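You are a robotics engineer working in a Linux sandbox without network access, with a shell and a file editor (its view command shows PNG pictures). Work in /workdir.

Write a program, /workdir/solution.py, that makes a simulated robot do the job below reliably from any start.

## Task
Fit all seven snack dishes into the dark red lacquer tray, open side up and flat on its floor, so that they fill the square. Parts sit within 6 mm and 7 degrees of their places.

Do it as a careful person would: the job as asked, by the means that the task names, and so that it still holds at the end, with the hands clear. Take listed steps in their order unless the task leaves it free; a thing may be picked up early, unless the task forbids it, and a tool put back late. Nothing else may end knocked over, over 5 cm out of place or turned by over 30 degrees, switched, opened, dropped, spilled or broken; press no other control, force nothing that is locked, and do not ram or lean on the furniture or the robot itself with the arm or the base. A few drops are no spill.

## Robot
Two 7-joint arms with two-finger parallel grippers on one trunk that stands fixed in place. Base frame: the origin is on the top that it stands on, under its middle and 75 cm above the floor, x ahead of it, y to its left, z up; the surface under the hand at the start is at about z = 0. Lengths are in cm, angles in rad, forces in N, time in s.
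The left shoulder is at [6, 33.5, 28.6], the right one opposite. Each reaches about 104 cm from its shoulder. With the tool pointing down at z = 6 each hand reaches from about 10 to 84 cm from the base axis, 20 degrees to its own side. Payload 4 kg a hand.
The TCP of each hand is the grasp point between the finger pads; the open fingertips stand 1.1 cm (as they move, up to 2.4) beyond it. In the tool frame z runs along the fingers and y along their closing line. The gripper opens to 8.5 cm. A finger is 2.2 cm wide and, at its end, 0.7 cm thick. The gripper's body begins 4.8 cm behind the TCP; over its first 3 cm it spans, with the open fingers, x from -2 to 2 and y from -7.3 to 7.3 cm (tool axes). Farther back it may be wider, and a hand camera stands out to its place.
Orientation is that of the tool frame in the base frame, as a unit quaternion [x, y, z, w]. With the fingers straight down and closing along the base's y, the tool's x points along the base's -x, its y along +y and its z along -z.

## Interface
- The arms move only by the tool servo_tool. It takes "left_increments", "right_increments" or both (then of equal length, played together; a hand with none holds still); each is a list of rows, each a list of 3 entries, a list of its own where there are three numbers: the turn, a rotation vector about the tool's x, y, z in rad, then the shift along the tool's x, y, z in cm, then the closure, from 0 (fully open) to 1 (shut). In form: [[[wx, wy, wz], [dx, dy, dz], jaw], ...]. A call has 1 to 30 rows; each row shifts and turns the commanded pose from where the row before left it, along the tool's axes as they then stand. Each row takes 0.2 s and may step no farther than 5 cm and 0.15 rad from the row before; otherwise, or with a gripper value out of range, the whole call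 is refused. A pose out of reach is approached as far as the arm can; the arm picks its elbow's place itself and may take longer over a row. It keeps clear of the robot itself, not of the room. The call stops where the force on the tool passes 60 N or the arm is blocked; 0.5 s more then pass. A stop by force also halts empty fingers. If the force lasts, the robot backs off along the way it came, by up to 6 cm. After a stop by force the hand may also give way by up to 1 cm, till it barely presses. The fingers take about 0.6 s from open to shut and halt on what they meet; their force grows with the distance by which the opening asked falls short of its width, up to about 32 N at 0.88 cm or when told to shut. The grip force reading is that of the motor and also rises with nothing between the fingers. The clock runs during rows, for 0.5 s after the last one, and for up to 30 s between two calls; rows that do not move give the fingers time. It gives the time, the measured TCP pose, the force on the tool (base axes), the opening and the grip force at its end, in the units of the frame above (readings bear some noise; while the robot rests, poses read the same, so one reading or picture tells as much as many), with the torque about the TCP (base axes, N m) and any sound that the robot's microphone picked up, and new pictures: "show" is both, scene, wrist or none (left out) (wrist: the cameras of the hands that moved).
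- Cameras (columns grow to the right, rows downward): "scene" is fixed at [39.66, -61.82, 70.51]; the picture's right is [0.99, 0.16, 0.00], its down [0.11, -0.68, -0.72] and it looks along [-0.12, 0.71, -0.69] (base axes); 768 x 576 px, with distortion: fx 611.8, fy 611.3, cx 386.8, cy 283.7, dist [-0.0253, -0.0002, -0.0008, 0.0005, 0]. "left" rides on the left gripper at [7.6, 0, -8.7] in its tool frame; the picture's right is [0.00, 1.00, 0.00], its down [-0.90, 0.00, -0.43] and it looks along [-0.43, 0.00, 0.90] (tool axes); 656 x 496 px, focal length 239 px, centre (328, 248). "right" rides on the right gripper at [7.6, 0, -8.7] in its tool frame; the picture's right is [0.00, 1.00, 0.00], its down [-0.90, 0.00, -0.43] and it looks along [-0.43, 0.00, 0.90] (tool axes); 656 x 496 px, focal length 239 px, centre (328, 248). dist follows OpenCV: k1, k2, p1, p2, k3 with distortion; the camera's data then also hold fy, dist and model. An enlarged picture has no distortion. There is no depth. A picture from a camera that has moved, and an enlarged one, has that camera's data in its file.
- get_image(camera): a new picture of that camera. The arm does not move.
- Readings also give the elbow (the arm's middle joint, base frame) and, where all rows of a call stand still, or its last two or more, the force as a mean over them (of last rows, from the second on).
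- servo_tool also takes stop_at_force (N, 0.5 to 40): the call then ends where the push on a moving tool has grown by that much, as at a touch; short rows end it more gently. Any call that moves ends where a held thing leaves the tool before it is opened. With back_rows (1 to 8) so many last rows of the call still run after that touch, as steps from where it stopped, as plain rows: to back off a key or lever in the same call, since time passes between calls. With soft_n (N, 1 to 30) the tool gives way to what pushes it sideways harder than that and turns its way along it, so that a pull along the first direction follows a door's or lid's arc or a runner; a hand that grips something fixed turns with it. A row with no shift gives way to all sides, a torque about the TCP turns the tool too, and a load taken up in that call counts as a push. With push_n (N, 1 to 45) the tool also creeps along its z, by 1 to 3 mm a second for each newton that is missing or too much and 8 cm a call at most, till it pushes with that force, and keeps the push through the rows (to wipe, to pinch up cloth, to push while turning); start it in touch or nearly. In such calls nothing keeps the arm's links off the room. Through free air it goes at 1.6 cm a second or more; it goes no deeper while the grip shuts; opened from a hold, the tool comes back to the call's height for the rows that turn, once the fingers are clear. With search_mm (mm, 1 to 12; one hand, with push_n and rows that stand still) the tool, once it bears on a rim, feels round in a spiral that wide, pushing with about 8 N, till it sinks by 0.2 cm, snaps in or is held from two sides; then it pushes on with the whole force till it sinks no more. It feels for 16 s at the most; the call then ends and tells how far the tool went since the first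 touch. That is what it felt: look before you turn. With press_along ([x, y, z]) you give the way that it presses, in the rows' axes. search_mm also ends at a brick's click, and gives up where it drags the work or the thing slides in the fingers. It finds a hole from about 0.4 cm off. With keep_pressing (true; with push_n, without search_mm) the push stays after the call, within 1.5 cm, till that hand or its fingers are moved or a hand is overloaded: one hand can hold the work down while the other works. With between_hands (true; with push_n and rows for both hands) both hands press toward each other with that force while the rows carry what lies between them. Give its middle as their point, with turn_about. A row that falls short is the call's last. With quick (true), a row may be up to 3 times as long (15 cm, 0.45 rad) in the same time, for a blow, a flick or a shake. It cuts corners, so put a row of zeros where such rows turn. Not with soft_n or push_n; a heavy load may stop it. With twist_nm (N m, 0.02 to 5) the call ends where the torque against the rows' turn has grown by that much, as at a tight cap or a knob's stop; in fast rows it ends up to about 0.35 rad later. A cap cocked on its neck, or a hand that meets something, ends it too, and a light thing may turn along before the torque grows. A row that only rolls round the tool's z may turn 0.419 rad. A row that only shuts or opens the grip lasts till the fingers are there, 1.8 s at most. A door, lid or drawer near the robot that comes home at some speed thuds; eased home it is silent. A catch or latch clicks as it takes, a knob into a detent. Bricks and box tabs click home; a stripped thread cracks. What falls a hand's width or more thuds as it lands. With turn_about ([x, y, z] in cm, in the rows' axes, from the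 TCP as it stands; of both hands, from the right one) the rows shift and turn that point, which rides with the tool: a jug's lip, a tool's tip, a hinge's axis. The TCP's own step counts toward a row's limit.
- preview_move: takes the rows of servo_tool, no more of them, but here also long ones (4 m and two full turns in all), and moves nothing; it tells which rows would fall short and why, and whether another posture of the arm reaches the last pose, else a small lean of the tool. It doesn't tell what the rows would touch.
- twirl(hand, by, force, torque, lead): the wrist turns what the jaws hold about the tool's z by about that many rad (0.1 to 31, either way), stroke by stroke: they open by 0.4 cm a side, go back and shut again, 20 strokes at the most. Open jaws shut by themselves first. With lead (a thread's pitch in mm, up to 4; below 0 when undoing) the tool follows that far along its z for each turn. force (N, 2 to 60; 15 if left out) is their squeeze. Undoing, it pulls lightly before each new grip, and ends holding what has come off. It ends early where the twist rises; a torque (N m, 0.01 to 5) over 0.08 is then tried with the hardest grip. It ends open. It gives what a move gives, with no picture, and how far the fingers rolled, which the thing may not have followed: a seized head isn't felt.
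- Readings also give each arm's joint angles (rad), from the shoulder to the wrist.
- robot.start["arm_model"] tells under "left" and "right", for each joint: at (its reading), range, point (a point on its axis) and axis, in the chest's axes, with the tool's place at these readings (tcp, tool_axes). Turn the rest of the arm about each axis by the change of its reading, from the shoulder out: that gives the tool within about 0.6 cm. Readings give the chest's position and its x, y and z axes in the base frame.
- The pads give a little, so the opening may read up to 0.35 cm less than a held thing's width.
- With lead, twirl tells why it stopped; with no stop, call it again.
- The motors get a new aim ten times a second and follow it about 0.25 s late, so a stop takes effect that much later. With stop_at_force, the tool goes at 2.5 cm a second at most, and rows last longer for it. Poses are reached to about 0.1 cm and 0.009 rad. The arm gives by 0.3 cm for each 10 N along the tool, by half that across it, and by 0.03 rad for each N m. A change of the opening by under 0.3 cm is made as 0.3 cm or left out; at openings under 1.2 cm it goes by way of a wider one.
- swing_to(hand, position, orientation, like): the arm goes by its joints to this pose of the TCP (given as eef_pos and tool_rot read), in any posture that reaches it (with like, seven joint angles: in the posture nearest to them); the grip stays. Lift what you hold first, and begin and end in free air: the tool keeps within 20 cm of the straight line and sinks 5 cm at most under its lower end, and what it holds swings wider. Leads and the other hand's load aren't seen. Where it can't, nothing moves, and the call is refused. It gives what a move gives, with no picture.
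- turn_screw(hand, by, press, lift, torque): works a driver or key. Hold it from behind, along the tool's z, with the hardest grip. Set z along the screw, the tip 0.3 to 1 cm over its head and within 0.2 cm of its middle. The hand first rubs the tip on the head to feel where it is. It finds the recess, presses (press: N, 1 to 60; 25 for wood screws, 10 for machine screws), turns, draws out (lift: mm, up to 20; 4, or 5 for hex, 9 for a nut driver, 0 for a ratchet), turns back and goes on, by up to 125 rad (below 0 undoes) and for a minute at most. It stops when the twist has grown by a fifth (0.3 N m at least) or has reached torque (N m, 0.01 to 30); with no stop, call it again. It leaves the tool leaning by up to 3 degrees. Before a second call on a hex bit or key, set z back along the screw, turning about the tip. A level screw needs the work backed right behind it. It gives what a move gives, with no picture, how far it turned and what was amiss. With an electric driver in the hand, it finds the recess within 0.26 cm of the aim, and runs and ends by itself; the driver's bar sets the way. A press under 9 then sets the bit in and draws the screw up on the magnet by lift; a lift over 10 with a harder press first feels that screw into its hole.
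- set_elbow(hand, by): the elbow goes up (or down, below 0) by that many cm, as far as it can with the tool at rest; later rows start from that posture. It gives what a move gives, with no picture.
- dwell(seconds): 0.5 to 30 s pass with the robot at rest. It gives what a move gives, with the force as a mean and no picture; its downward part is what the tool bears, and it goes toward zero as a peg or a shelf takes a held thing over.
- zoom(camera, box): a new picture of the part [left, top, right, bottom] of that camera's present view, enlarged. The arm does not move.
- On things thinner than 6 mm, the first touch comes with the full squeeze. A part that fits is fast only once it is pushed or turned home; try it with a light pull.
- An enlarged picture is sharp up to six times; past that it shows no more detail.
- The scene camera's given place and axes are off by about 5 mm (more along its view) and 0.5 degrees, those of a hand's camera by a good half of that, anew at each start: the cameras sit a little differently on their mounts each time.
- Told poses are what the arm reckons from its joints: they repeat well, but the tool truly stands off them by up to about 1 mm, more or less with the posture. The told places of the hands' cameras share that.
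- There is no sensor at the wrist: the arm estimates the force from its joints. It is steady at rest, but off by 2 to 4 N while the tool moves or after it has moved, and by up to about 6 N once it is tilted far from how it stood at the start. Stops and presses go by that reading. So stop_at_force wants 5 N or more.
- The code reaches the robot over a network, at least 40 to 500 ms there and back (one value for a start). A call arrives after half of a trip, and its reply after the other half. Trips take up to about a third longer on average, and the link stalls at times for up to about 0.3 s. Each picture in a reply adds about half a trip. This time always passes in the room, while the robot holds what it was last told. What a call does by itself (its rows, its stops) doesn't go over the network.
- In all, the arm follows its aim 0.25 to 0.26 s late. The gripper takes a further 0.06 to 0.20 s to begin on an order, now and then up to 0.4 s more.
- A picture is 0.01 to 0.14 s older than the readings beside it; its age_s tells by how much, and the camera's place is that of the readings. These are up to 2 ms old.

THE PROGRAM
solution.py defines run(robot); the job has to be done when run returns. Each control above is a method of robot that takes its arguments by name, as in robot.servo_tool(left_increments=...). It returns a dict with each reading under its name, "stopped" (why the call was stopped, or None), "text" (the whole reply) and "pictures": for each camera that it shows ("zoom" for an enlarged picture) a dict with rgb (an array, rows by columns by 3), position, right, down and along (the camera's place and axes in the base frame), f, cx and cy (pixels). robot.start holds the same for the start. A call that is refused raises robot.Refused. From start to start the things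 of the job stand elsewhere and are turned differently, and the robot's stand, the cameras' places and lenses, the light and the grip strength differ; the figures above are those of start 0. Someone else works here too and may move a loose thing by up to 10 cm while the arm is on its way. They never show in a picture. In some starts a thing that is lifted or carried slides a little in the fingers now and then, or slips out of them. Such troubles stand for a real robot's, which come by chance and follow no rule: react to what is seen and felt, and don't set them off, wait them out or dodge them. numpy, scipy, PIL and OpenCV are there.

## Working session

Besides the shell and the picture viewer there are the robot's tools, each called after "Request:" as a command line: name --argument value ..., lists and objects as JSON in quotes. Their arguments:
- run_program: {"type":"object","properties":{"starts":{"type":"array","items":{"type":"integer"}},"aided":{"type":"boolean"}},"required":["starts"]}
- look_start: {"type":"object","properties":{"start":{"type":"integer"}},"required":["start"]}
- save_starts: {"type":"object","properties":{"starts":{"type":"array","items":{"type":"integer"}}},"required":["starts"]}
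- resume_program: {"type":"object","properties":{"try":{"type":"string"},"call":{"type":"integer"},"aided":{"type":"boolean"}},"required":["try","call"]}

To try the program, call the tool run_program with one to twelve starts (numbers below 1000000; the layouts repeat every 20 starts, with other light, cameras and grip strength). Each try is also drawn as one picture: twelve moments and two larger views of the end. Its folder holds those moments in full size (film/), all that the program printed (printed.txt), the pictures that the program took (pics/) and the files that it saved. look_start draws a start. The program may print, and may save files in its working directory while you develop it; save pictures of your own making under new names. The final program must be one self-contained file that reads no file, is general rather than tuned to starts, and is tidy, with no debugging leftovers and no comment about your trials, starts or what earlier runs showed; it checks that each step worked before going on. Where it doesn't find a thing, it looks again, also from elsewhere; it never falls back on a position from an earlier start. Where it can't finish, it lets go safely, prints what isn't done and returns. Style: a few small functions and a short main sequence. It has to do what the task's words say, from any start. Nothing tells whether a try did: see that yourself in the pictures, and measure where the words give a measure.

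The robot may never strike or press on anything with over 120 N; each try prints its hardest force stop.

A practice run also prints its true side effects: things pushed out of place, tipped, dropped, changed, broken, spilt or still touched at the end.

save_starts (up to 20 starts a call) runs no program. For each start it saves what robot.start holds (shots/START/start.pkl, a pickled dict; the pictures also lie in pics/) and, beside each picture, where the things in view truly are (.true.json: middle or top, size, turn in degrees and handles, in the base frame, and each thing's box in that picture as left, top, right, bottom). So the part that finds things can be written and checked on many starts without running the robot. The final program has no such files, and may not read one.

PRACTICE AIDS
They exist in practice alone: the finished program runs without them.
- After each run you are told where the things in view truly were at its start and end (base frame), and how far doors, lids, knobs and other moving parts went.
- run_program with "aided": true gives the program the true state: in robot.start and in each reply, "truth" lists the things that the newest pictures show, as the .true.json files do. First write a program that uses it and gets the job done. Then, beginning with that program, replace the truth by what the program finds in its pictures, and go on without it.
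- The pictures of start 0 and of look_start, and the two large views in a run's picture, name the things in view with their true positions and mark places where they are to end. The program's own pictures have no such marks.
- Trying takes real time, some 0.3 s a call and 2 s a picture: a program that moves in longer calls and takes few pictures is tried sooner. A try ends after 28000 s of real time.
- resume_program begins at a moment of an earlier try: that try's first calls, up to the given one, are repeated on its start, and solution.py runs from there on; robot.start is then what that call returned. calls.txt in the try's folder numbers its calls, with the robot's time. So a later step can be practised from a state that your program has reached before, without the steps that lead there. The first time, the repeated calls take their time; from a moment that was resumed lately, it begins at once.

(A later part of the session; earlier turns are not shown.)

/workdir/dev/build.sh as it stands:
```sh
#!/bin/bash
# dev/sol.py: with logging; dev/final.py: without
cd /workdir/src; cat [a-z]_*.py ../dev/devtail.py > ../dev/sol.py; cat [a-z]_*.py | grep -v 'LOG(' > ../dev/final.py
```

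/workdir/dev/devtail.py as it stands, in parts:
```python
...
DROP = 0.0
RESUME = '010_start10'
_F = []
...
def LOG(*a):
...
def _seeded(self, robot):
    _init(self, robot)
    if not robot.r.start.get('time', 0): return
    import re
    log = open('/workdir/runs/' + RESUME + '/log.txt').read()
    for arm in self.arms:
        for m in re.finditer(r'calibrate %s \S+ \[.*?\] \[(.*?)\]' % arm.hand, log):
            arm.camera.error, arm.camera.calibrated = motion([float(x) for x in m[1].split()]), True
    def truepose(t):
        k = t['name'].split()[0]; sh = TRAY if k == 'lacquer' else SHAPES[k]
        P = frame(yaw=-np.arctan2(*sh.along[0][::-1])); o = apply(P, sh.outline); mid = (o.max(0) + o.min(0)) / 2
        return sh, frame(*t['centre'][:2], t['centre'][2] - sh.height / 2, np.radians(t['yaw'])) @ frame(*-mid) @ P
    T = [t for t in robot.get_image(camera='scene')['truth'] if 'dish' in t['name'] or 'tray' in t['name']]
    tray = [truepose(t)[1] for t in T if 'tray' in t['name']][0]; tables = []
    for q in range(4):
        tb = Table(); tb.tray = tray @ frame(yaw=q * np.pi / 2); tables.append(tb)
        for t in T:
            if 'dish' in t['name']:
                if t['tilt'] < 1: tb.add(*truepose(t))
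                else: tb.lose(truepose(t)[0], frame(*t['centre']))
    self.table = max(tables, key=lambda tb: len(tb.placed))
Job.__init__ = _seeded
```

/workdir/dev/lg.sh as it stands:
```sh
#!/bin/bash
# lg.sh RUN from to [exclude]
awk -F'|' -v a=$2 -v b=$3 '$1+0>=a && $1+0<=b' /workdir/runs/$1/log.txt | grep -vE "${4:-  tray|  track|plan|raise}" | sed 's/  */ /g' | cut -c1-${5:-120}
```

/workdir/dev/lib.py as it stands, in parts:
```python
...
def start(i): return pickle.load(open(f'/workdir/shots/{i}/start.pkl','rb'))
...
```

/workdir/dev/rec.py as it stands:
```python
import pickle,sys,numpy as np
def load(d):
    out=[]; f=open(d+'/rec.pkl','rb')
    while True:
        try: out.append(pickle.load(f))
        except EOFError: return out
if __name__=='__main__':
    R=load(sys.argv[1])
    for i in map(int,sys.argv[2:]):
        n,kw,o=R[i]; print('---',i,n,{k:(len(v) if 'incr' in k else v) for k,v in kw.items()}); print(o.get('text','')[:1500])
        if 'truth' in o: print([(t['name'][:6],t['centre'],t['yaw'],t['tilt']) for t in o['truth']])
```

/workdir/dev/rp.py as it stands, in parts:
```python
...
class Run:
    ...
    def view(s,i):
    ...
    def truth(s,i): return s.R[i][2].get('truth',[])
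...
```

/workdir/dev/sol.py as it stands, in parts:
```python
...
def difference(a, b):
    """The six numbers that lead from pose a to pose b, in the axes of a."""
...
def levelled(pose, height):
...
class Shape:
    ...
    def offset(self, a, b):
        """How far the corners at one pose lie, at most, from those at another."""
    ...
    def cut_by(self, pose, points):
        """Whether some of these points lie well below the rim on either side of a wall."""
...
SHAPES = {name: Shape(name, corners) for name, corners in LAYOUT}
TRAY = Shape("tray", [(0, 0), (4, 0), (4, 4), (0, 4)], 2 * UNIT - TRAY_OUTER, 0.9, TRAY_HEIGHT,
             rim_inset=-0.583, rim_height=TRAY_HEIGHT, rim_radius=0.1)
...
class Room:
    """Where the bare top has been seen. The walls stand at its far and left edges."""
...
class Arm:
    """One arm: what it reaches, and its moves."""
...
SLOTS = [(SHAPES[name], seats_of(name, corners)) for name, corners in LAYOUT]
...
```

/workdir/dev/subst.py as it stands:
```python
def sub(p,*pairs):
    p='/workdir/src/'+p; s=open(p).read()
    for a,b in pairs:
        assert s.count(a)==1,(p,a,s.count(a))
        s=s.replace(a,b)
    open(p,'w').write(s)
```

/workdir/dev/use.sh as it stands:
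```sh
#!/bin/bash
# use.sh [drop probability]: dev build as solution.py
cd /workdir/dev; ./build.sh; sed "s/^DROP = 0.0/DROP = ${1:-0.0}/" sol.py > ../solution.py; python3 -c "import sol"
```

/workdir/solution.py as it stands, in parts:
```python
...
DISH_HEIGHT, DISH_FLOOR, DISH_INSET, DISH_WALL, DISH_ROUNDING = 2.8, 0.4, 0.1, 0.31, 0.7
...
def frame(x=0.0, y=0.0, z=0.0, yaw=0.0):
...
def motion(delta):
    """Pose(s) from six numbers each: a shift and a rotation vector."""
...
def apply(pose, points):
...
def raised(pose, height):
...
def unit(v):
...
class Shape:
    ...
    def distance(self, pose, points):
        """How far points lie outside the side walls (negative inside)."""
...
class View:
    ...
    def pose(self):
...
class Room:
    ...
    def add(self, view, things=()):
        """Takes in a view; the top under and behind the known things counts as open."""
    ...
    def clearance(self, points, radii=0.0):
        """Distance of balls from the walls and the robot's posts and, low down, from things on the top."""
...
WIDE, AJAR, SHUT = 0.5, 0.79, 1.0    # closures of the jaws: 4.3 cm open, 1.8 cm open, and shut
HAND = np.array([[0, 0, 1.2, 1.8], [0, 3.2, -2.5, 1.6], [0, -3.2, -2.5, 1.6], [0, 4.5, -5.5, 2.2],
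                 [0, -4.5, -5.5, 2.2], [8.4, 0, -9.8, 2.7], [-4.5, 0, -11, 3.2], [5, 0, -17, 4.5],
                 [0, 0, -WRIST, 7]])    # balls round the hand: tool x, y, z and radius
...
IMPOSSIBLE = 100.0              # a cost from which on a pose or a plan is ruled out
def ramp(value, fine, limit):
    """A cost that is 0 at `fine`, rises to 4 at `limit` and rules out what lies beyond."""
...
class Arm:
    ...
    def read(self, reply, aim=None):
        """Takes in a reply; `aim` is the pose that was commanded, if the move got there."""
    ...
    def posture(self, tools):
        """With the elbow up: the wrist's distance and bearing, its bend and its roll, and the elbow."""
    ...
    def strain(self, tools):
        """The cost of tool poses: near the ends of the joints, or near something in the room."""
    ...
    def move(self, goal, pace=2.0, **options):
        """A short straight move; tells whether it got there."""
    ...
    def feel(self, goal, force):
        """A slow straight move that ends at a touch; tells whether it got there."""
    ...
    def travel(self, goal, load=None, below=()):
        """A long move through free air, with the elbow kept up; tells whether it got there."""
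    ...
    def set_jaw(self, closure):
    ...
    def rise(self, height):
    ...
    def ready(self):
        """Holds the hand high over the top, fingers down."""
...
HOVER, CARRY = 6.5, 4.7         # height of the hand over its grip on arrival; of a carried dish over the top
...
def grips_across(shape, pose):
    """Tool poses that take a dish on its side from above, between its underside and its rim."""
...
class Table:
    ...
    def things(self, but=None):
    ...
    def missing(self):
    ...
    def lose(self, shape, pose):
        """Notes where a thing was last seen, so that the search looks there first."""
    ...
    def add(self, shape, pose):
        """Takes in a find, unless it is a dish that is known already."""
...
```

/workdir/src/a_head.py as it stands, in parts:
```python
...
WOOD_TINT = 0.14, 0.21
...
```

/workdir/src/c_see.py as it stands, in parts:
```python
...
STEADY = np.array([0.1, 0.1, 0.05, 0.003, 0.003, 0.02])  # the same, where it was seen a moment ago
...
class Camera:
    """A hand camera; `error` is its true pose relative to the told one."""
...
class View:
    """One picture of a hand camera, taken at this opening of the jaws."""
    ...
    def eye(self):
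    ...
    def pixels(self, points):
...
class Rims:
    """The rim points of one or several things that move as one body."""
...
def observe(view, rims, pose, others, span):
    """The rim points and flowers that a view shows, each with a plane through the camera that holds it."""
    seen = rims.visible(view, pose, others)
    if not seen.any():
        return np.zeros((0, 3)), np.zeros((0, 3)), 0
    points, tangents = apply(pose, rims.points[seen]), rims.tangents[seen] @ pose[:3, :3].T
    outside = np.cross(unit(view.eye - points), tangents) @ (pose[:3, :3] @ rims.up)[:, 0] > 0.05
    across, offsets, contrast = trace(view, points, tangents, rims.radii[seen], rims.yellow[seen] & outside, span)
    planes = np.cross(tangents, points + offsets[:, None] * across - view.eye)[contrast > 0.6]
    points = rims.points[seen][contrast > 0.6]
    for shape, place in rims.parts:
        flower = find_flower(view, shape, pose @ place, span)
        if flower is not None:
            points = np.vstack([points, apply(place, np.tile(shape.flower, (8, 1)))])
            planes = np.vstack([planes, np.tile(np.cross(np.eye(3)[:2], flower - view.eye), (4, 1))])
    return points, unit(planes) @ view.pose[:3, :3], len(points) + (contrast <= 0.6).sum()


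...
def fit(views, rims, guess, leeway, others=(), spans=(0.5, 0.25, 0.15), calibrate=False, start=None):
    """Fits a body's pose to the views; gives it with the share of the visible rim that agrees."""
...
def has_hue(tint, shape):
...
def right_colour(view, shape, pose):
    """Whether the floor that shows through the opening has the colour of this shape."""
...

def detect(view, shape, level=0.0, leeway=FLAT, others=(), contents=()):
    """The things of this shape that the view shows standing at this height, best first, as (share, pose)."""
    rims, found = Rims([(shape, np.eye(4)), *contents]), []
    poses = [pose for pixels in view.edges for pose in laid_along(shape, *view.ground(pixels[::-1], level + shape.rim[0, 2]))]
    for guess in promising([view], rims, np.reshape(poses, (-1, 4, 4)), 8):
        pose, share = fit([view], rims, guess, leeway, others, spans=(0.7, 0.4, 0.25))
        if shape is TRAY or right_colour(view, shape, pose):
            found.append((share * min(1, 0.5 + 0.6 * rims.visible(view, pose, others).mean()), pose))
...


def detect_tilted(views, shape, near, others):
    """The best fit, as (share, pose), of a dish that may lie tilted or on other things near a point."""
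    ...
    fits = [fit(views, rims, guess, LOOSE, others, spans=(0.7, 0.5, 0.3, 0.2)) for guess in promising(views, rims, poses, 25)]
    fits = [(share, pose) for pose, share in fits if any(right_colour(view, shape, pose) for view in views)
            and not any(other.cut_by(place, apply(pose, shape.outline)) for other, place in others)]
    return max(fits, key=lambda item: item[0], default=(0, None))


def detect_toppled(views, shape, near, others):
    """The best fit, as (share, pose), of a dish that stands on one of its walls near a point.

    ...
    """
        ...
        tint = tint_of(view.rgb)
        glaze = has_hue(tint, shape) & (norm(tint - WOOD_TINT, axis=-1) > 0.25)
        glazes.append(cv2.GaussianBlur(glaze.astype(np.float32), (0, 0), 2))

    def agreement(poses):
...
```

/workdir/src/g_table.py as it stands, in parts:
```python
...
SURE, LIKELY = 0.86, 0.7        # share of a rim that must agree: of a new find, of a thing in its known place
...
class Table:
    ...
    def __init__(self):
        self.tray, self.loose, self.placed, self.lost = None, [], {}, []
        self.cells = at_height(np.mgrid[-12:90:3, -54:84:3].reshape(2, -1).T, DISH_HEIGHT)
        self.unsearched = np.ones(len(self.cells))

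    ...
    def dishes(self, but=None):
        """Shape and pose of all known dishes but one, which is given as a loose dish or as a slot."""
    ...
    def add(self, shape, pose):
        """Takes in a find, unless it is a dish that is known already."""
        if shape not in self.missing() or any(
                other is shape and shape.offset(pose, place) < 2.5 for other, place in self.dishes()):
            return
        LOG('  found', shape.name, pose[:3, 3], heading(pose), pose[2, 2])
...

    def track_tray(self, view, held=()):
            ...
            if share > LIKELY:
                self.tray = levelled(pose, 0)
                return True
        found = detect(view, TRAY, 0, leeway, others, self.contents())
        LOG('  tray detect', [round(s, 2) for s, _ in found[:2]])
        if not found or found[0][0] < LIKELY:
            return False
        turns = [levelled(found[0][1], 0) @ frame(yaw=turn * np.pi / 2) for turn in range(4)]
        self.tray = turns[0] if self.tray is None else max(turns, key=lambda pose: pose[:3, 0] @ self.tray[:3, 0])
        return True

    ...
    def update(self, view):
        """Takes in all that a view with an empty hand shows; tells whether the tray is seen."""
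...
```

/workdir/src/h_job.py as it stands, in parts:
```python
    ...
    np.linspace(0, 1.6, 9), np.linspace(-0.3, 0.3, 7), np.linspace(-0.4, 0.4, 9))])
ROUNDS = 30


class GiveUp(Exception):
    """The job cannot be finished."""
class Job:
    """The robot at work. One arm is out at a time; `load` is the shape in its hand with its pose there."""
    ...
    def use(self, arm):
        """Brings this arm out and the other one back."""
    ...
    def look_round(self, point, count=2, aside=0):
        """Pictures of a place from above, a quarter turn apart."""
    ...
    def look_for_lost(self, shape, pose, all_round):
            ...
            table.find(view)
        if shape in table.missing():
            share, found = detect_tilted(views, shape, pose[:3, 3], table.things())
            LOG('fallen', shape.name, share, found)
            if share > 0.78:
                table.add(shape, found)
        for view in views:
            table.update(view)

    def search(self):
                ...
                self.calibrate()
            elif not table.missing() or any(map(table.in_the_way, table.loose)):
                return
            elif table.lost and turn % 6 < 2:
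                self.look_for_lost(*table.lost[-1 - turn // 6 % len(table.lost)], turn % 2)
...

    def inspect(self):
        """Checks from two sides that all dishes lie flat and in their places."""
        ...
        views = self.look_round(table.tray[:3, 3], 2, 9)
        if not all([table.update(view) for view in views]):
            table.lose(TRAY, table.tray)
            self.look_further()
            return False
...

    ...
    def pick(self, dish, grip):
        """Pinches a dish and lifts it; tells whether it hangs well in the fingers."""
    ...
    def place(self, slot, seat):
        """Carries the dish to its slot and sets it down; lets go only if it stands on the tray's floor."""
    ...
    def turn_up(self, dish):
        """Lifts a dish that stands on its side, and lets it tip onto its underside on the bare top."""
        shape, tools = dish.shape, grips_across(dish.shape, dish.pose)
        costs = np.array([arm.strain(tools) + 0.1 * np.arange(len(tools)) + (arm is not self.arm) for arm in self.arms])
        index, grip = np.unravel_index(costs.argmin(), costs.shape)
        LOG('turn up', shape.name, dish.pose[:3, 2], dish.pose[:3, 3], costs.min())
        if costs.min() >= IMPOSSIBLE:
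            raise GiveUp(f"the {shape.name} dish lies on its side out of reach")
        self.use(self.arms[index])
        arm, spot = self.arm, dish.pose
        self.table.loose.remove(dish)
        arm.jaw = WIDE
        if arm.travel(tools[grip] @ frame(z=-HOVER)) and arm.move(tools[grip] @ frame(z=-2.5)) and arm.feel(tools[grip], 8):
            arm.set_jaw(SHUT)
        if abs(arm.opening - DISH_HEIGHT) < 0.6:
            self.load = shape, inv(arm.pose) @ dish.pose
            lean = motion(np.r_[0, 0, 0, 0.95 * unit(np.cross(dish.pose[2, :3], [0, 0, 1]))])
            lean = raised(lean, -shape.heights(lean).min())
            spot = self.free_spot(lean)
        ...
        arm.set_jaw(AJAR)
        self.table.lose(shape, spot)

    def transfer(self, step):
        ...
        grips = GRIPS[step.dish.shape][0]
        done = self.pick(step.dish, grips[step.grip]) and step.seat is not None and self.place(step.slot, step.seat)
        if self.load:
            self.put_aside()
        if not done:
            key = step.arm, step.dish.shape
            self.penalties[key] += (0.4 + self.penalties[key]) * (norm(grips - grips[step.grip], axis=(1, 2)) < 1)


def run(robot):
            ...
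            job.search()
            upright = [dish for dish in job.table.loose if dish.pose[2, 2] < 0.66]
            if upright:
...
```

```bash
cd /workdir/dev; python3 - <<'E'
from subst import sub
sub('h_job.py',
('''        if shape in table.missing():
            share, found = detect_tilted(views, shape, pose[:3, 3], table.things())
            LOG('fallen', shape.name, share, found)
            if share > 0.78:
                table.add(shape, found)
''','''        for seek, enough in ((detect_tilted, 0.78), (detect_toppled, TOPPLED)):
            share, found = seek(views, shape, pose[:3, 3], table.things()) if shape in table.missing() else (0, None)
            LOG('fallen', seek.__name__, shape.name, share, found is not None and (found[:3, 3], found[:3, 2]))
            if share > enough:
                table.add(shape, found)
'''),
('''        shape, tools = dish.shape, grips_across(dish.shape, dish.pose)
        costs = np.array([arm.strain(tools) + 0.1 * np.arange(len(tools)) + (arm is not self.arm) for arm in self.arms])
        index, grip = np.unravel_index(costs.argmin(), costs.shape)
        LOG('turn up', shape.name, dish.pose[:3, 2], dish.pose[:3, 3], costs.min())
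        if costs.min() >= IMPOSSIBLE:
            raise GiveUp(f"the {shape.name} dish lies on its side out of reach")
        self.use(self.arms[index])
        arm, spot = self.arm, dish.pose
        self.table.loose.remove(dish)
        arm.jaw = WIDE
        if arm.travel(tools[grip] @ frame(z=-HOVER)) and arm.move(tools[grip] @ frame(z=-2.5)) and arm.feel(tools[grip], 8):
            arm.set_jaw(SHUT)
        if abs(arm.opening - DISH_HEIGHT) < 0.6:
            self.load = shape, inv(arm.pose) @ dish.pose
            lean = motion(np.r_[0, 0, 0, 0.95 * unit(np.cross(dish.pose[2, :3], [0, 0, 1]))])
''','''        shape, table, tools = dish.shape, self.table, grips_across(dish.shape, dish.pose)
        self.use(min(self.arms, key=lambda arm: arm.strain(tools).min() + (arm is not self.arm)))
        table.loose.remove(dish)
        share, spot = detect_toppled(self.look_round(dish.pose[:3, 3], 4, 12), shape, dish.pose[:3, 3], table.things())
        arm, tools = self.arm, grips_across(shape, spot)
        costs = arm.strain(tools) + 0.1 * np.arange(len(tools))
        LOG('turn up', shape.name, share, spot[:3, 3], spot[:3, 2], costs.min())
        if share < TOPPLED or costs.min() >= IMPOSSIBLE:
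            table.lose(shape, dish.pose)
            return
        arm.jaw, tool = WIDE, tools[costs.argmin()]
        if arm.travel(tool @ frame(z=-HOVER)) and arm.move(tool @ frame(z=-2.5)) and arm.feel(tool, 8):
            arm.set_jaw(SHUT)
        LOG('across', arm.opening)
        if abs(arm.opening - DISH_HEIGHT) < 0.6:
            self.load = shape, inv(arm.pose) @ spot
            lean = motion(np.r_[0, 0, 0, 0.8 * unit(np.cross(spot[2, :3], [0, 0, 1]))])
'''),
("        self.table.lose(shape, spot)\n","        table.lose(shape, spot)\n"),
("ROUNDS = 30\n","TOPPLED = 0.55                                          # agreement that shows a dish on its side\nROUNDS = 30\n"),
("dish.pose[2, 2] < 0.66]","dish.pose[2, 2] < 0.3]"))
E
cat >> devtail.py <<'E'

TOPPLE = []
_place = Job.place
def _topple(self, slot, seat):
    (shape, held), arm = self.load, self.arm
    if shape.name not in TOPPLE: return _place(self, slot, seat)
    TOPPLE.remove(shape.name); poses = []
    for along, normal, reach in zip(shape.along, shape.out, shape.reach):
        rest = motion([0, 0, 0, 1.47, 0, 0]) @ inv(frame(*normal * reach, 1.4, np.arctan2(*along[::-1])))
        z = max(8.3 - (rest @ inv(held))[2, 3], .5)
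        poses += [frame(x, y, z, t * np.pi / 6) @ rest for x in range(20, 62, 3) for y in range(-25, 30, 3) for t in range(12)]
    poses = np.array(poses); tools = poses @ inv(held)
    gaps = np.min([o.distance(p, poses[:, :3, 3]) for o, p in self.table.things()], 0)
    d, _, bend, roll, _ = arm.posture(tools); balls = apply(tools, HAND[:, :3])
    costs = (ramp(gaps, 7, 5) + ramp(d, 33, 26) + ramp(d, 64, 70) + ramp(bend, 1.7, 2.05) + ramp(abs(roll), 2.4, 2.9) + poses[:, 2, 3] - 3 * tools[:, 0, 2]
             + ramp(self.room.clearance(balls, HAND[:, 3]).min(-1), 4, 0.5) + ramp((balls[..., 2] - HAND[:, 3]).min(-1), 2, .8) + .05 * abs(gaps))
    k = costs.argmin(); LOG('DROP topple', shape.name, costs[k], poses[k][:3, 3])
    if costs[k] > 50: return _place(self, slot, seat)
    arm.rise(24); j = arm.joints.copy(); up = arm.aim; hi = raised(tools[k], 16)
    try: arm.read(arm.robot.swing_to(hand=arm.hand, position=hi[:3, 3].tolist(), orientation=Rotation.from_matrix(hi[:3, :3]).as_quat().tolist()), hi)
    except arm.robot.Refused: return _place(self, slot, seat)
    arm.move(tools[k]); arm.set_jaw(.6); arm.move(tools[k] @ frame(z=-5)); arm.rise(24); arm.set_jaw(AJAR); arm.ready()
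    self.load = None; self.table.lose(shape, poses[k]); return False
Job.place = _topple
E
./use.sh 0.0; sed -i "s/^TOPPLE = \[\]/TOPPLE = ['small','small','slanted','square','medium']/" ../solution.py
```

```text
(no output)
```

Request:
run_program --starts '[16,3]' --aided true

```text
start 16: the program ran to its end; ended at 862 s after 493 calls; force stops 0; side effects: none; picture: runs/016_start16/film.png
truly, at the start (base frame, cm): lacquer tray middle [22.9, -3.3, 0.9], turned -89.0 degrees; large triangular dish middle [19.5, 17.3, 1.4], turned 1.0 degrees; large triangular dish middle [32.2, 33.2, 1.4], turned 3.0 degrees; small triangular dish middle [17.0, -21.7, 1.4], turned 125.0 degrees; square dish middle [34.0, -22.6, 1.4], turned -87.0 degrees; small triangular dish middle [45.6, -26.7, 1.4], turned 170.0 degrees; slanted dish middle [45.9, 3.4, 1.4], turned -176.0 degrees; medium triangular dish middle [45.2, -9.2, 1.4], turned -136.0 degrees; red hot pot middle [25.7, -40.5, 3.2], turned 0.0 degrees; fuel cup middle [39.7, -53.5, 1.9], turned 90.0 degrees
truly, at the end (base frame, cm): lacquer tray middle [22.9, -3.3, 0.9], turned -89.0 degrees; large triangular dish middle [28.6, -3.2, 2.1], turned 91.0 degrees; large triangular dish middle [23.1, 2.3, 2.1], turned -179.0 degrees; small triangular dish middle [17.0, -21.7, 1.4], turned 125.0 degrees; square dish middle [56.1, 8.0, 3.5], turned 90.0 degrees; small triangular dish middle [14.8, 2.0, 2.1], turned -90.0 degrees; slanted dish middle [45.9, 3.4, 1.4], turned -176.0 degrees; medium triangular dish middle [15.1, -11.2, 2.1], turned 136.0 degrees
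Not done: 4 of 7 dishes sit in the tray; too many attempts failed.

start 3: the program ran to its end; ended at 1212 s after 757 calls; force stops 0; side effects: none; picture: runs/016_start3/film.png
truly, at the start (base frame, cm): lacquer tray middle [34.3, -3.9, 0.9], turned -85.0 degrees; large triangular dish middle [22.6, 22.5, 1.4], turned 64.0 degrees; large triangular dish middle [48.8, 26.5, 1.4], turned -15.0 degrees; small triangular dish middle [10.7, -12.9, 1.4], turned -103.0 degrees; square dish middle [32.5, -23.5, 1.4], turned -63.0 degrees; small triangular dish middle [55.6, 1.4, 1.4], turned -115.0 degrees; slanted dish middle [40.9, 13.4, 1.4], turned -177.0 degrees; medium triangular dish middle [57.1, -17.8, 1.4], turned 35.0 degrees; red hot pot middle [35.7, -40.5, 3.2], turned 0.0 degrees
truly, at the end (base frame, cm): lacquer tray middle [34.3, -3.9, 0.9], turned -85.0 degrees; large triangular dish middle [35.8, -3.1, 2.1], turned 95.0 degrees; large triangular dish middle [48.8, 26.5, 1.4], turned -15.0 degrees; small triangular dish middle [38.8, 14.5, 1.4], turned -180.0 degrees; square dish middle [32.5, -23.5, 1.4], turned -63.0 degrees; small triangular dish middle [62.4, 0.7, 1.4], turned 91.0 degrees; slanted dish middle [15.0, 0.0, 1.4], turned 135.0 degrees; medium triangular dish middle [25.7, 3.0, 2.1], turned 50.0 degrees
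Not done: 2 of 7 dishes sit in the tray; too many attempts failed.
```

```bash
cd /workdir/dev; ./lg.sh 016_start16 0 260 "raise|  tray|  track|plan|held|line up|seat|down|gripped|as much" 150 | head -50; echo; ./lg.sh 016_start3 0 330 "raise|  tray|  track|plan|held|line up|seat|down|gripped|as much" 150 | head -60
```

```text
11|18 calibrate right 0.996 [22.951 -3.238 0.001] [-0.159 0.397 0.275 0.007 -0.003 -0.001]
11|18 found large [19.5 15.753 0. ] 1.585 1.000
11|18 found small [ 17.606 -21.332 0. ] -0.976 1.000
11|18 found square [ 34.098 -22.488 0. ] 2.416 1.000
11|18 found medium [44.465 -8.289 0. ] -1.583 1.000
11|18 found slanted [45.837 3.557 0. ] 0.083 1.000
11|18 search ['large', 'small'] 0 [43. 5. 24.] 3.142
14|25 found large [32.272 31.696 0. ] 1.630 1.000
14|25 found small [ 45.88 -25.929 0. ] -0.168 1.000
14|25 transfer large 1 right 50 1.410 False
40|64 transfer small 3 right 45 0.705 False
51|78 DROP topple small 5.359 [54.629 29. 7.858]
53|81 REFUSED swing_to it found no way there; nothing moved
65|96 transfer large 0 right 50 1.416 False
86|123 transfer medium 2 left 0 0.705 False
86|123 switch to left
97|143 calibrate left 0.986 [22.908 -3.306 -0.005] [-0.197 0.206 -0.6 -0.004 0.004 0.002]
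97|143 transfer medium 2 left 0 0.705 False
101|147 lose medium [44.374 -8.477 -0.069]
106|153 found medium [ 47.41 -17.443 0. ] -1.686 1.000
106|153 fallen detect_tilted medium 0 False
106|153 fallen detect_toppled medium 0 False
106|153 transfer medium 2 left 0 1.105 False
115|164 DROP topple medium 3.927 [51.732 -7. 6.479]
123|187 lose medium [51.732 -7. 6.479]
128|195 found medium [53.37 -6.126 0. ] 3.115 1.000
128|195 fallen detect_tilted medium 0 False
128|195 fallen detect_toppled medium 0 False
128|195 transfer medium 2 left 115 1.876 False
147|218 transfer square 5 left 109 1.073 False
156|227 DROP topple square 1.903 [57.753 8. 4.481]
164|256 lose square [57.753 8. 4.481]
169|264 fallen detect_tilted square 0 False
169|264 fallen detect_toppled square 0.998 (array([57.48321496, 7.5 , 2.99444773]), array([-9.98648305e-01, 1.83448717e-16, 5.19765685e-02]))
169|264 found square [57.483 7.5 2.994] 0.052 0.052
177|279 turn up square 0.949 [57.464 7.93 3.239] [-0.999 0. 0.052] 152.215
177|279 lose square [57.483 7.5 2.994]
184|292 fallen detect_tilted square 0 False
184|292 fallen detect_toppled square 0.997 (array([57.46314696, 8.33792565, 2.99444773]), array([-0.99836071, -0.02396526, 0.05197657]))
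184|292 found square [57.463 8.338 2.994] -3.066 0.052
192|306 turn up square 0.952 [57.444 7.958 3.304] [-0.999 0. 0.052] 151.642
192|306 lose square [57.463 8.338 2.994]
199|319 fallen detect_tilted square 0 False
199|319 fallen detect_toppled square 0.998 (array([57.56307896, 7.5758513 , 2.99444773]), array([-0.99836071, -0.02396526, 0.05197657]))
199|319 found square [57.563 7.576 2.994] 0.076 0.052
207|335 turn up square 0.942 [57.423 7.996 3.239] [-0.999 0. 0.052] 151.068
207|335 lose square [57.563 7.576 2.994]
214|348 fallen detect_tilted square 0 False
214|348 fallen detect_toppled square 0.998 (array([57.54346608, 8.1258513 , 2.99444773]), array([-9.98648305e-01, 1.83448717e-16, 5.19765685e-02]))
214|348 found square [57.543 8.126 2.994] -3.090 0.052

12|22 calibrate right 0.996 [34.405 -3.971 0.003] [-0.148 -0.293 0.06 0.003 -0.001 0. ]
12|22 found large [48.613 24.737 0. ] 1.300 1.000
12|22 found square [ 32.545 -23.515 0. ] 2.826 1.000
12|22 found slanted [40.999 13.191 0. ] 0.046 1.000
12|22 found small [54.89 1.645 0. ] 1.117 1.000
12|22 found small [ 10.083 -12.61 0. ] 1.345 1.000
12|22 found large [24.204 21.787 0. ] 2.681 1.000
12|22 search ['medium'] 0 [44. 13.268 24. ] -2.094
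14|27 found medium [ 57.505 -18.299 0. ] 1.373 1.000
14|27 transfer large 0 right 55 1.410 False
34|52 transfer medium 2 right 5 0.705 False
43|62 DROP topple medium 3.976 [60.732 29. 6.298]
51|85 lose medium [60.732 29. 6.298]
53|88 found medium [62.678 28.833 0. ] 1.779 1.000
53|88 fallen detect_tilted medium 0 False
53|88 fallen detect_toppled medium 0 False
53|88 transfer medium 2 left 167 1.749 False
53|88 switch to left
64|112 calibrate left 1.000 [34.196 -3.934 -0.001] [-0.053 -0.11 -0.049 -0.001 0.002 0.002]
64|112 transfer medium 2 left 167 1.737 False
87|142 transfer small 3 left 25 0.705 False
97|156 DROP topple small 3.807 [60.557 11. 6.44 ]
105|182 SOUND None
105|182 lose small [60.557 11. 6.44 ]
110|190 fallen detect_tilted small 0.261 (array([43.26284152, 8.06397202, 2.12804995]), array([-0.09780946, 0.82251098, 0.56027582]))
110|190 fallen detect_toppled small 0.856 (array([56.48689266, 13.80901465, 2.64045268]), array([-0.51993488, 0.85262311, 0.05197657]))
110|190 found small [56.487 13.809 2.64 ] 2.170 0.052
123|216 turn up small 0.692 [55.572 12.988 2.08 ] [-0.573 0.818 0.052] 0.000
131|236 across 2.840
138|254 lose small [57. 6. 0.]
145|266 found small [56.49 5.992 0. ] 0.809 1.000
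145|266 fallen detect_tilted small 0 False
145|266 fallen detect_toppled small 0 False
145|266 transfer slanted 6 left 0 0.765 False
156|281 DROP topple slanted 3.055 [54.644 -4. 5.629]
164|311 SOUND None
164|311 lose slanted [54.644 -4. 5.629]
168|318 found slanted [ 52.894 -18.306 0. ] -1.667 1.000
168|318 fallen detect_tilted slanted 0 False
168|318 fallen detect_toppled slanted 0 False
168|318 transfer small 3 left 10 0.890 False
178|333 DROP topple small 4.270 [60.629 2. 6.852]
186|358 lose small [60.629 2. 6.852]
191|366 found small [62.987 0.69 0. ] -1.555 1.000
191|366 fallen detect_tilted small 0 False
191|366 fallen detect_toppled small 0 False
191|366 transfer small 3 left 25 1.105 False
205|388 put aside [51. 3. 0.] 1.571
210|398 lose small [50.875 2.949 -0.06 ]
217|408 fallen detect_tilted small 1.000 (array([ 6.29631077e+01, 7.26734588e-01, -5.94667234e-02]), array([ 0.00920172, -0.00544156, 0.99994286]))
217|408 fallen detect_toppled small 0.595 (array([62.41464063, -4.56979788, 1.77045268]), array([0.42156461, 0.90530753, 0.05197657]))
217|408 found small [62.415 -4.57 1.77 ] -2.059 0.052
227|432 turn up small 0.481 [48.786 4.93 2.27 ] [ 0.723 -0.689 0.052] 0.000
227|432 lose small [62.415 -4.57 1.77 ]
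231|439 found small [50.904 2.878 0. ] 1.559 1.000
231|439 fallen detect_tilted small 0 False
231|439 fallen detect_toppled small 0 False
231|439 transfer small 3 left 15 0.934 False
245|458 put aside [39. 15. 0.] -2.356
252|476 lose small [38.908 14.893 -0.085]
```

```bash
cd /workdir/dev; ./lg.sh 016_start3 191 300 "raise|  tray|  track|fallen|as much" 170 | head -50
```

```text
191|366 found small [62.987 0.69 0. ] -1.555 1.000
191|366 plan [(5.7)] [('small', 3, 'l', (1.1)), ('slanted', 6, 'l', (1.4)), ('square', 5, 'l', (1.1)), ('small', 4, 'l', (0.7)), ('large', 1, 'l', (1.4))]
191|366 transfer small 3 left 25 1.105 False
200|382 gripped 0.350 [-0.023 0.006 -0.029 -0. 0.002 -0.004]
202|384 held 0.867 [ 0.053 -0.023 0.116 0.024 -0.026 0.002] 
202|384 seat [ 8.8 -5.266] 0.274
204|387 held 0.867 [ 0.053 -0.023 0.128 0.019 -0.025 0.003] 
205|388 put aside [51. 3. 0.] 1.571
209|394 held 0.867 [ 0.054 -0.026 0.083 0.029 -0.023 0.003] 
210|398 lose small [50.875 2.949 -0.06 ]
217|408 found small [62.415 -4.57 1.77 ] -2.059 0.052
227|432 turn up small 0.481 [48.786 4.93 2.27 ] [ 0.723 -0.689 0.052] 0.000
227|432 lose small [62.415 -4.57 1.77 ]
231|439 found small [50.904 2.878 0. ] 1.559 1.000
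231|439 plan [(5.5)] [('small', 3, 'l', (0.9)), ('slanted', 6, 'l', (1.4)), ('square', 5, 'l', (1.1)), ('small', 4, 'l', (0.7)), ('large', 1, 'l', (1.4))]
231|439 transfer small 3 left 15 0.934 False
239|450 gripped 0.350 [-0.039 0.026 -0.06 -0. 0.005 0.003]
241|452 held 1.000 [-0.024 -0.024 -0.05 -0.014 0.004 0.005] 
241|452 seat [ 8.8 -5.266] 0.274
244|457 held 1.000 [ 0.032 0.022 0.005 0.022 -0.015 -0.003] 
245|458 put aside [39. 15. 0.] -2.356
251|471 held 1.000 [-0.046 -0.001 0.055 0.014 0.004 -0.007] 
252|476 lose small [38.908 14.893 -0.085]
260|486 found small [38.906 14.817 0. ] -2.358 1.000
260|486 plan [(5.7)] [('slanted', 6, 'r', (0.8)), ('small', 3, 'r', (0.7)), ('square', 5, 'l', (1.1)), ('small', 4, 'l', (0.7)), ('large', 1, 'l', (1.4))]
260|486 transfer slanted 6 right 5 0.801 False
260|486 switch to right
271|503 gripped 0.350 [-0.031 0.039 -0.051 0.001 0.003 0.003]
273|505 held 1.000 [-0.094 0.056 -0.006 -0.002 0.007 0.002] 
273|505 seat [-2.648 7.934] 0.271
277|514 held 1.000 [-0.075 0.064 -0.015 -0.004 0.008 0.002] 
278|516 put aside [15. 0. 0.] 2.356
281|520 held 1.000 [-0.094 0.053 -0.019 -0.013 0.014 0.002] 
282|524 lose slanted [14.956 0.044 -0.152]
288|531 found slanted [14.831 0.222 0. ] 2.350 1.000
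288|531 plan [(5.2)] [('small', 3, 'r', (0.7)), ('slanted', 6, 'r', (0.8)), ('square', 5, 'l', (1.1)), ('small', 4, 'l', (0.7)), ('large', 1, 'l', (1.4))]
288|531 transfer small 3 right 20 0.705 False
295|541 gripped 0.350 [-0.014 -0.089 -0.144 0.006 -0.006 0.001]
297|542 held 1.000 [-0.074 -0.131 -0.025 -0.005 0.014 0.015] 
297|542 seat [ 8.8 -5.266] 0.274
```

```bash
cd /workdir/dev; ./lg.sh 016_start3 100 260 "raise|fallen|as much|plan|held|gripped|seat" 130 | grep -E "tray|DROP|lose|put" | head -40; cat > k7.py <<'E'
from rp import *
r=Run('016_start3'); last=None
for i in r.file:
    T={t['name']:t['centre'] for t in r.truth(i) if 'tray' in t['name']}
    if T and T!=last: print(i,T); last=T
print([ (t['name'],t['centre'],t['yaw']) for t in r.truth(244)])
cv2.imwrite('m.png',np.hstack([cv2.imread(r.file[i]) for i in (204,244,277)]))
r=Run('016_start16'); P=frame(57.464,7.93,3.239); P[:3,:3]=[[0,.052,-.999],[-1,0,0],[0,.999,.052]]
E
python3 k7.py
```

```text
105|182 lose small [60.557 11. 6.44 ]
110|190 tray 0.821 [-0.011 -0.018 -0.006 -0. 0. -0.006]
110|190 tray 0.811 [-0.104 0.014 0.045 0.003 0. 0.006]
110|190 tray 0.804 [ 0.104 -0.042 -0.006 -0. 0. -0.006]
110|190 tray 0.811 [-0.102 0.041 0.045 0.003 0. 0.006]
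138|254 lose small [57. 6. 0.]
145|266 tray 1.000 [ 0.103 0.032 -0.003 0. -0. -0.008]
145|266 tray 0.918 [-0. -0.028 0.083 0.004 -0.001 0. ]
145|266 tray 1.000 [ 0.01 0.036 -0.003 0. -0. -0.001]
145|266 tray 0.918 [-0.011 -0.033 0.081 0.004 -0.001 0.001]
149|273 tray 1.000 [-0.022 -0.065 -0.031 -0. -0.002 0.007]
156|281 DROP topple slanted 3.055 [54.644 -4. 5.629]
164|311 lose slanted [54.644 -4. 5.629]
168|318 tray 0.443 [ 0.066 0.073 0.007 -0. -0. -0.004]
168|318 tray detect [(0.43)]
168|318 tray 0.579 [-0.006 0.129 0.01 0.004 0.001 -0.006]
168|318 tray detect [(0.51), (0.36)]
168|318 tray 0.443 [ 0.066 0.073 0.007 -0. -0. -0.004]
168|318 tray detect [(0.43)]
168|318 tray 0.579 [-0.006 0.129 0.01 0.004 0.001 -0.006]
168|318 tray detect [(0.51), (0.36)]
171|325 tray 0.000 [ 0. 0. 0. 0. 0. -0.]
171|325 tray detect []
178|333 DROP topple small 4.270 [60.629 2. 6.852]
186|358 lose small [60.629 2. 6.852]
191|366 tray 0.581 [ 0.022 0.135 0.061 0.002 -0.001 -0.008]
191|366 tray detect [(0.56), (0.56)]
191|366 tray 0.309 [-0.005 0.077 0. -0. -0. 0.001]
191|366 tray detect [(0.43)]
191|366 tray 0.581 [ 0.022 0.135 0.061 0.002 -0.001 -0.008]
191|366 tray detect [(0.56), (0.56)]
191|366 tray 0.309 [-0.005 0.077 0. -0. -0. 0.001]
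191|366 tray detect [(0.43)]
195|376 tray 0.800 [ 0.074 0.07 -0. -0. 0. -0.001]
204|387 tray 0.444 [-0. -0.299 0.115 0.005 0. -0.016]
204|387 tray detect []
205|388 put aside [51. 3. 0.] 1.571
210|398 lose small [50.875 2.949 -0.06 ]
217|408 tray 0.523 [-0.071 0.013 -0.003 -0. -0. -0.002]
217|408 tray detect []
7 {'lacquer tray': [34.3, -3.9, 0.9]}
[('lacquer tray', [34.3, -3.9, 0.9], -85.0), ('large triangular dish', [35.8, -3.2, 2.1], 95.0), ('large triangular dish', [48.8, 26.5, 1.4], -15.0), ('small triangular dish', [38.6, 4.6, 6.1], -175.0), ('square dish', [32.5, -23.5, 1.4], -63.0), ('small triangular dish', [62.4, 0.7, 1.4], 91.0), ('slanted dish', [53.0, -18.3, 1.4], -95.0), ('medium triangular dish', [25.7, 3.0, 2.1], 50.0)]
```

View /workdir/dev/m.png

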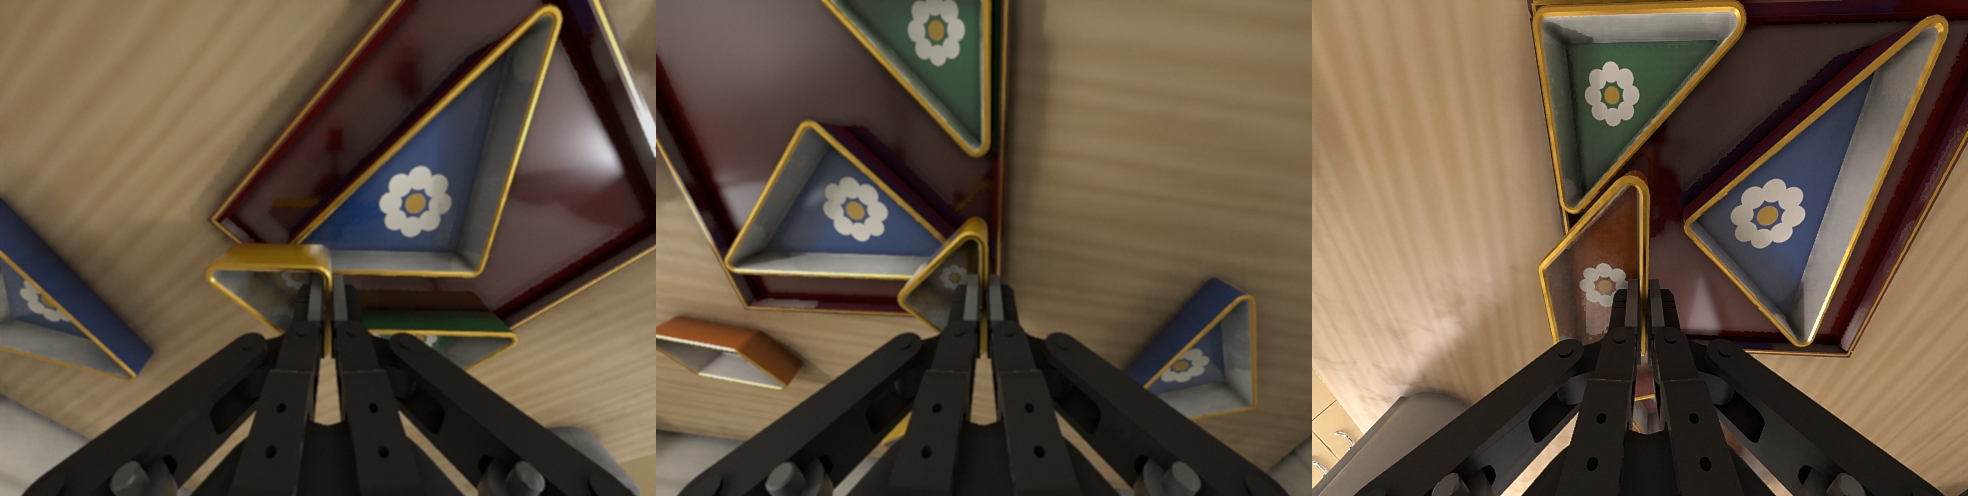

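```bash
cd /workdir/dev; cat > k8.py <<'E'
from rp import *
np.set_printoptions(precision=2,suppress=True,linewidth=200)
r=Run('016_start16')
class Rb: pass
rb=Rb(); rb.start=dict(r.R[0][2]); rb.start['pictures']={h:dict(p,rgb=cv2.imread(f'{r.d}/pics/000_{h}.png')[:,:,::-1].copy()) for h,p in rb.start['pictures'].items() if h!='scene'}
room=Room(); room.posts=np.array([[0,0,5.]]); arm=Arm(rb,'left',room)
for h in ('left','right'): room.add(View(rb.start['pictures'][h],Camera(),8.5))
print(room.walls)
I=[i for i in r.file if i<=177][-4:]
s,P=detect_toppled([r.view(i) for i in I],SHAPES['square'],np.array([57.5,7.5,3]),[(SHAPES['large'],frame(0,0))])
T=grips_across(SHAPES['square'],P); print(T[0]); print(arm.strain(T)); print(*arm.posture(T),sep='\n'); print(room.clearance(apply(T,HAND[:,:3]),HAND[:,3]))
r=Run('016_start3')
for i in [i for i in r.file if 210<i<=217]: print(i,[(round(s,2),p[:2,3]) for s,p in detect(r.view(i),SHAPES['small'])])
cv2.imwrite('m.png',np.hstack([cv2.imread(r.file[i]) for i in r.file if 210<i<=217]))
E
python3 k8.py
```

```text
[63.5 43. ]
[[-0.   -1.   -0.05 56.31]
 [-1.    0.    0.    7.93]
 [ 0.    0.05 -1.    7.61]
 [ 0.    0.    0.    1.  ]]
[154.71 154.71 152.49 152.49 152.49 152.49]
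[58.78 58.78 63.41 54.89 54.89 63.41]
[-0.46 -0.46 -0.6  -0.29 -0.29 -0.6 ]
[1.02 1.02 1.3  0.86 0.86 1.3 ]
[-1.13  2.01 -0.9   1.61 -1.54  2.25]
[[34.55 19.42 56.07]
 [34.55 19.42 56.07]
 [34.94 13.69 51.79]
 [35.13 24.66 57.6 ]
 [35.13 24.66 57.6 ]
 [34.94 13.69 51.79]]
[[ 4.9   8.66  2.27  9.2   0.21  3.98  3.42  1.81 -1.41]
 [ 4.9   2.27  8.66  0.21  9.2   3.98  3.42  1.81 -1.41]
 [ 4.8   8.67  2.28  9.22  0.23  4.14  3.38  1.93 -1.34]
 [ 5.    2.28  8.67  0.23  9.22  4.14  3.38  1.93 -1.34]
 [ 5.    8.67  2.28  9.22  0.23  3.88  3.52  1.78 -1.34]
 [ 4.8   2.28  8.67  0.23  9.22  3.88  3.52  1.78 -1.34]]
214 [(np.float64(0.98), array([62.95,  0.73])), (np.float64(0.8), array([50.91,  2.9 ])), (np.float64(0.8), array([50.92,  2.9 ]))]
217 [(np.float64(1.0), array([62.97,  0.72])), (np.float64(1.0), array([62.97,  0.72])), (np.float64(0.83), array([50.96,  2.95])), (np.float64(0.83), array([50.95,  2.97])), (np.float64(0.68), array([62.26,  0.98]))]
```

View /workdir/dev/m.png

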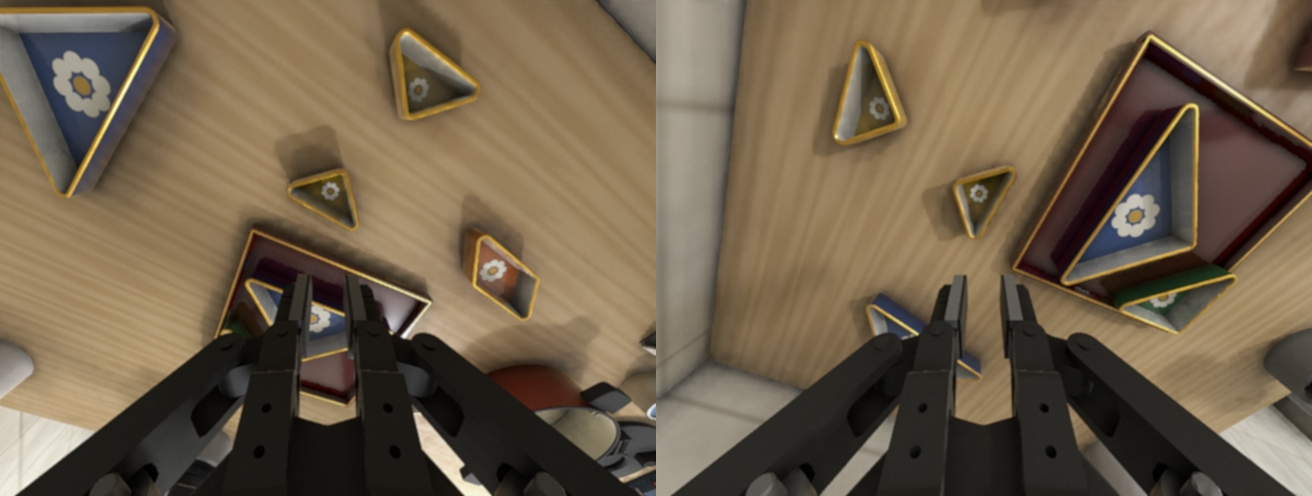

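```bash
cd /workdir/dev; python3 - <<'E'
from subst import sub
sub('c_see.py',
("@ (pose[:3, :3] @ rims.up)[:, 0] > 0.05","@ (pose[:3, :3] @ rims.up)[:, 0] > 0.2"),
('''    fits = [(share, pose) for pose, share in fits if any(right_colour(view, shape, pose) for view in views)
            and not any(other.cut_by(place, apply(pose, shape.outline)) for other, place in others)]
''','''    fits = [(share, pose) for pose, share in fits if any(right_colour(view, shape, pose) for view in views)
            and not any(other.cut_by(place, apply(pose, shape.outline)) for other, place in others)
            and not among(shape, pose, others)]
'''),
('''def detect(view, shape,''','''def among(shape, pose, things):
    """Whether a dish at this pose is one of these things."""
    return any(other is shape and shape.offset(pose, place) < 2.5 for other, place in things)


def detect(view, shape,'''),
('''        glaze = has_hue(tint, shape) & (norm(tint - WOOD_TINT, axis=-1) > 0.25)
        glazes.append(cv2.GaussianBlur(glaze.astype(np.float32), (0, 0), 2))
''','''        glaze = np.float32(has_hue(tint, shape) & (norm(tint - WOOD_TINT, axis=-1) > 0.25))
        for pose in [pose for other, pose in others if other is shape]:
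            twin = view.pixels(apply(pose, np.vstack([shape.outline, shape.rim])))
            cv2.fillConvexPoly(glaze, cv2.convexHull(np.int32(twin.clip(-999, 1999))), 0)
        glazes.append(cv2.GaussianBlur(glaze, (0, 0), 2))
'''))
sub('g_table.py',
('''        if shape not in self.missing() or any(
                other is shape and shape.offset(pose, place) < 2.5 for other, place in self.dishes()):
''','''        if shape not in self.missing() or among(shape, pose, self.dishes()):
'''),
('''        self.tray, self.loose, self.placed, self.lost = None, [], {}, []
''','''        self.tray, self.loose, self.placed, self.lost, self.disturbed = None, [], {}, [], False
'''),
('''                self.tray = levelled(pose, 0)
                return True
''','''                self.tray = levelled(pose, 0)
                return True
            pose, share = fit([view], Rims([(TRAY, np.eye(4))]), self.tray, STEADY, self.dishes())
            LOG('  bare tray', share, difference(self.tray, pose))
            if share > LIKELY and not held:
                self.disturbed = True
                return True
'''))
sub('h_job.py',
('''            elif not table.missing() or any(map(table.in_the_way, table.loose)):
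                return
''','''            elif any(map(table.in_the_way, table.loose)) or not (table.missing() or table.disturbed):
                return
            elif not table.missing():
                self.inspect()
'''),
('''        if not all([table.update(view) for view in views]):
            table.lose(TRAY, table.tray)
''','''        seen, table.disturbed = all([table.update(view) for view in views]), False
        if not seen:
            table.lose(TRAY, table.tray)
'''),
('''        done = self.pick(step.dish, grips[step.grip]) and step.seat is not None and self.place(step.slot, step.seat)
''','''        done = self.pick(step.dish, grips[step.grip]) and step.seat is not None
        if done:
            done = self.place(step.slot, step.seat)
            self.table.disturbed |= not done
'''),
('''        if share < TOPPLED or costs.min() >= IMPOSSIBLE:
            table.lose(shape, dish.pose)
            return
''','''        if share < TOPPLED:
            table.lose(shape, dish.pose)
            return
        if costs.min() >= IMPOSSIBLE:
            raise GiveUp(f"the {shape.name} dish stands on its side out of reach")
'''))
E
./build.sh; python3 k8.py | tail -2;  python3 h4.py small;  python3 t10.py 013_start1 013_start18 013_start4 012_start14 009_start3 016_start3
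```

```text
214 [(np.float64(0.98), array([62.95,  0.73])), (np.float64(0.95), array([50.92,  2.92])), (np.float64(0.95), array([50.92,  2.91]))]
217 [(np.float64(1.0), array([62.98,  0.72])), (np.float64(1.0), array([62.98,  0.72])), (np.float64(0.93), array([50.96,  2.95])), (np.float64(0.93), array([50.96,  2.95])), (np.float64(0.68), array([62.25,  0.98]))]
013_start1 75 small [ 0.04 -0.08  0.15 -2.52] 0.96 [ 0.05  0.01  0.1   0.03 -0.03  0.  ]
013_start16 51 small [ 0.15 -0.07 -0.06  2.68] 0.96 [-0.07  0.09 -0.01  0.03  0.04 -0.01]
small 87 rms [0.11 0.08 0.09 1.05] max [0.26 0.22 0.25 2.68] share 0.978 0.83 jitter [0.51 1.09 1.76 3.13]
952 share<.7: 5 <.86: 34 mean [0.982 0.118 0.006] p99 [0.255 0.023]
[('_start4', 195, 'small', np.float64(0.45)), ('_start14', 82, 'small', np.float64(0.58)), ('_start14', 254, 'slanted', np.float64(0.69)), ('_start14', 262, 'small', np.float64(0.66)), ('_start14', 264, 'square', np.float64(0.69))]
```

```bash
cd /workdir/dev; python3 - <<'E'
p='devtail.py'; s=open(p).read()
s=s.replace("RESUME = '010_start10'","RESUME = '016_start3'")
s=s.replace("""    self.table = max(tables, key=lambda tb: len(tb.placed))
""","""    self.table = tb = max(tables, key=lambda tb: len(tb.placed))
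    for d in [d for d in tb.loose if d.pose[2, 3] > .5]:
        slot = min((k for k in range(7) if SLOTS[k][0] is d.shape and k not in tb.placed), key=lambda k: d.shape.offset(d.pose, tb.tray @ SLOTS[k][1][0]))
        tb.loose.remove(d); tb.placed[slot] = SLOTS[slot][1][0]
""")
s=s.replace("+ .05 * abs(gaps))","+ .05 * abs(gaps) + ramp(self.room.clearance(poses[:, :3, 3] + [0, 0, 9]), 15, 11))")
open(p,'w').write(s)
E
./use.sh 0.0
```

```text
(no output)
```

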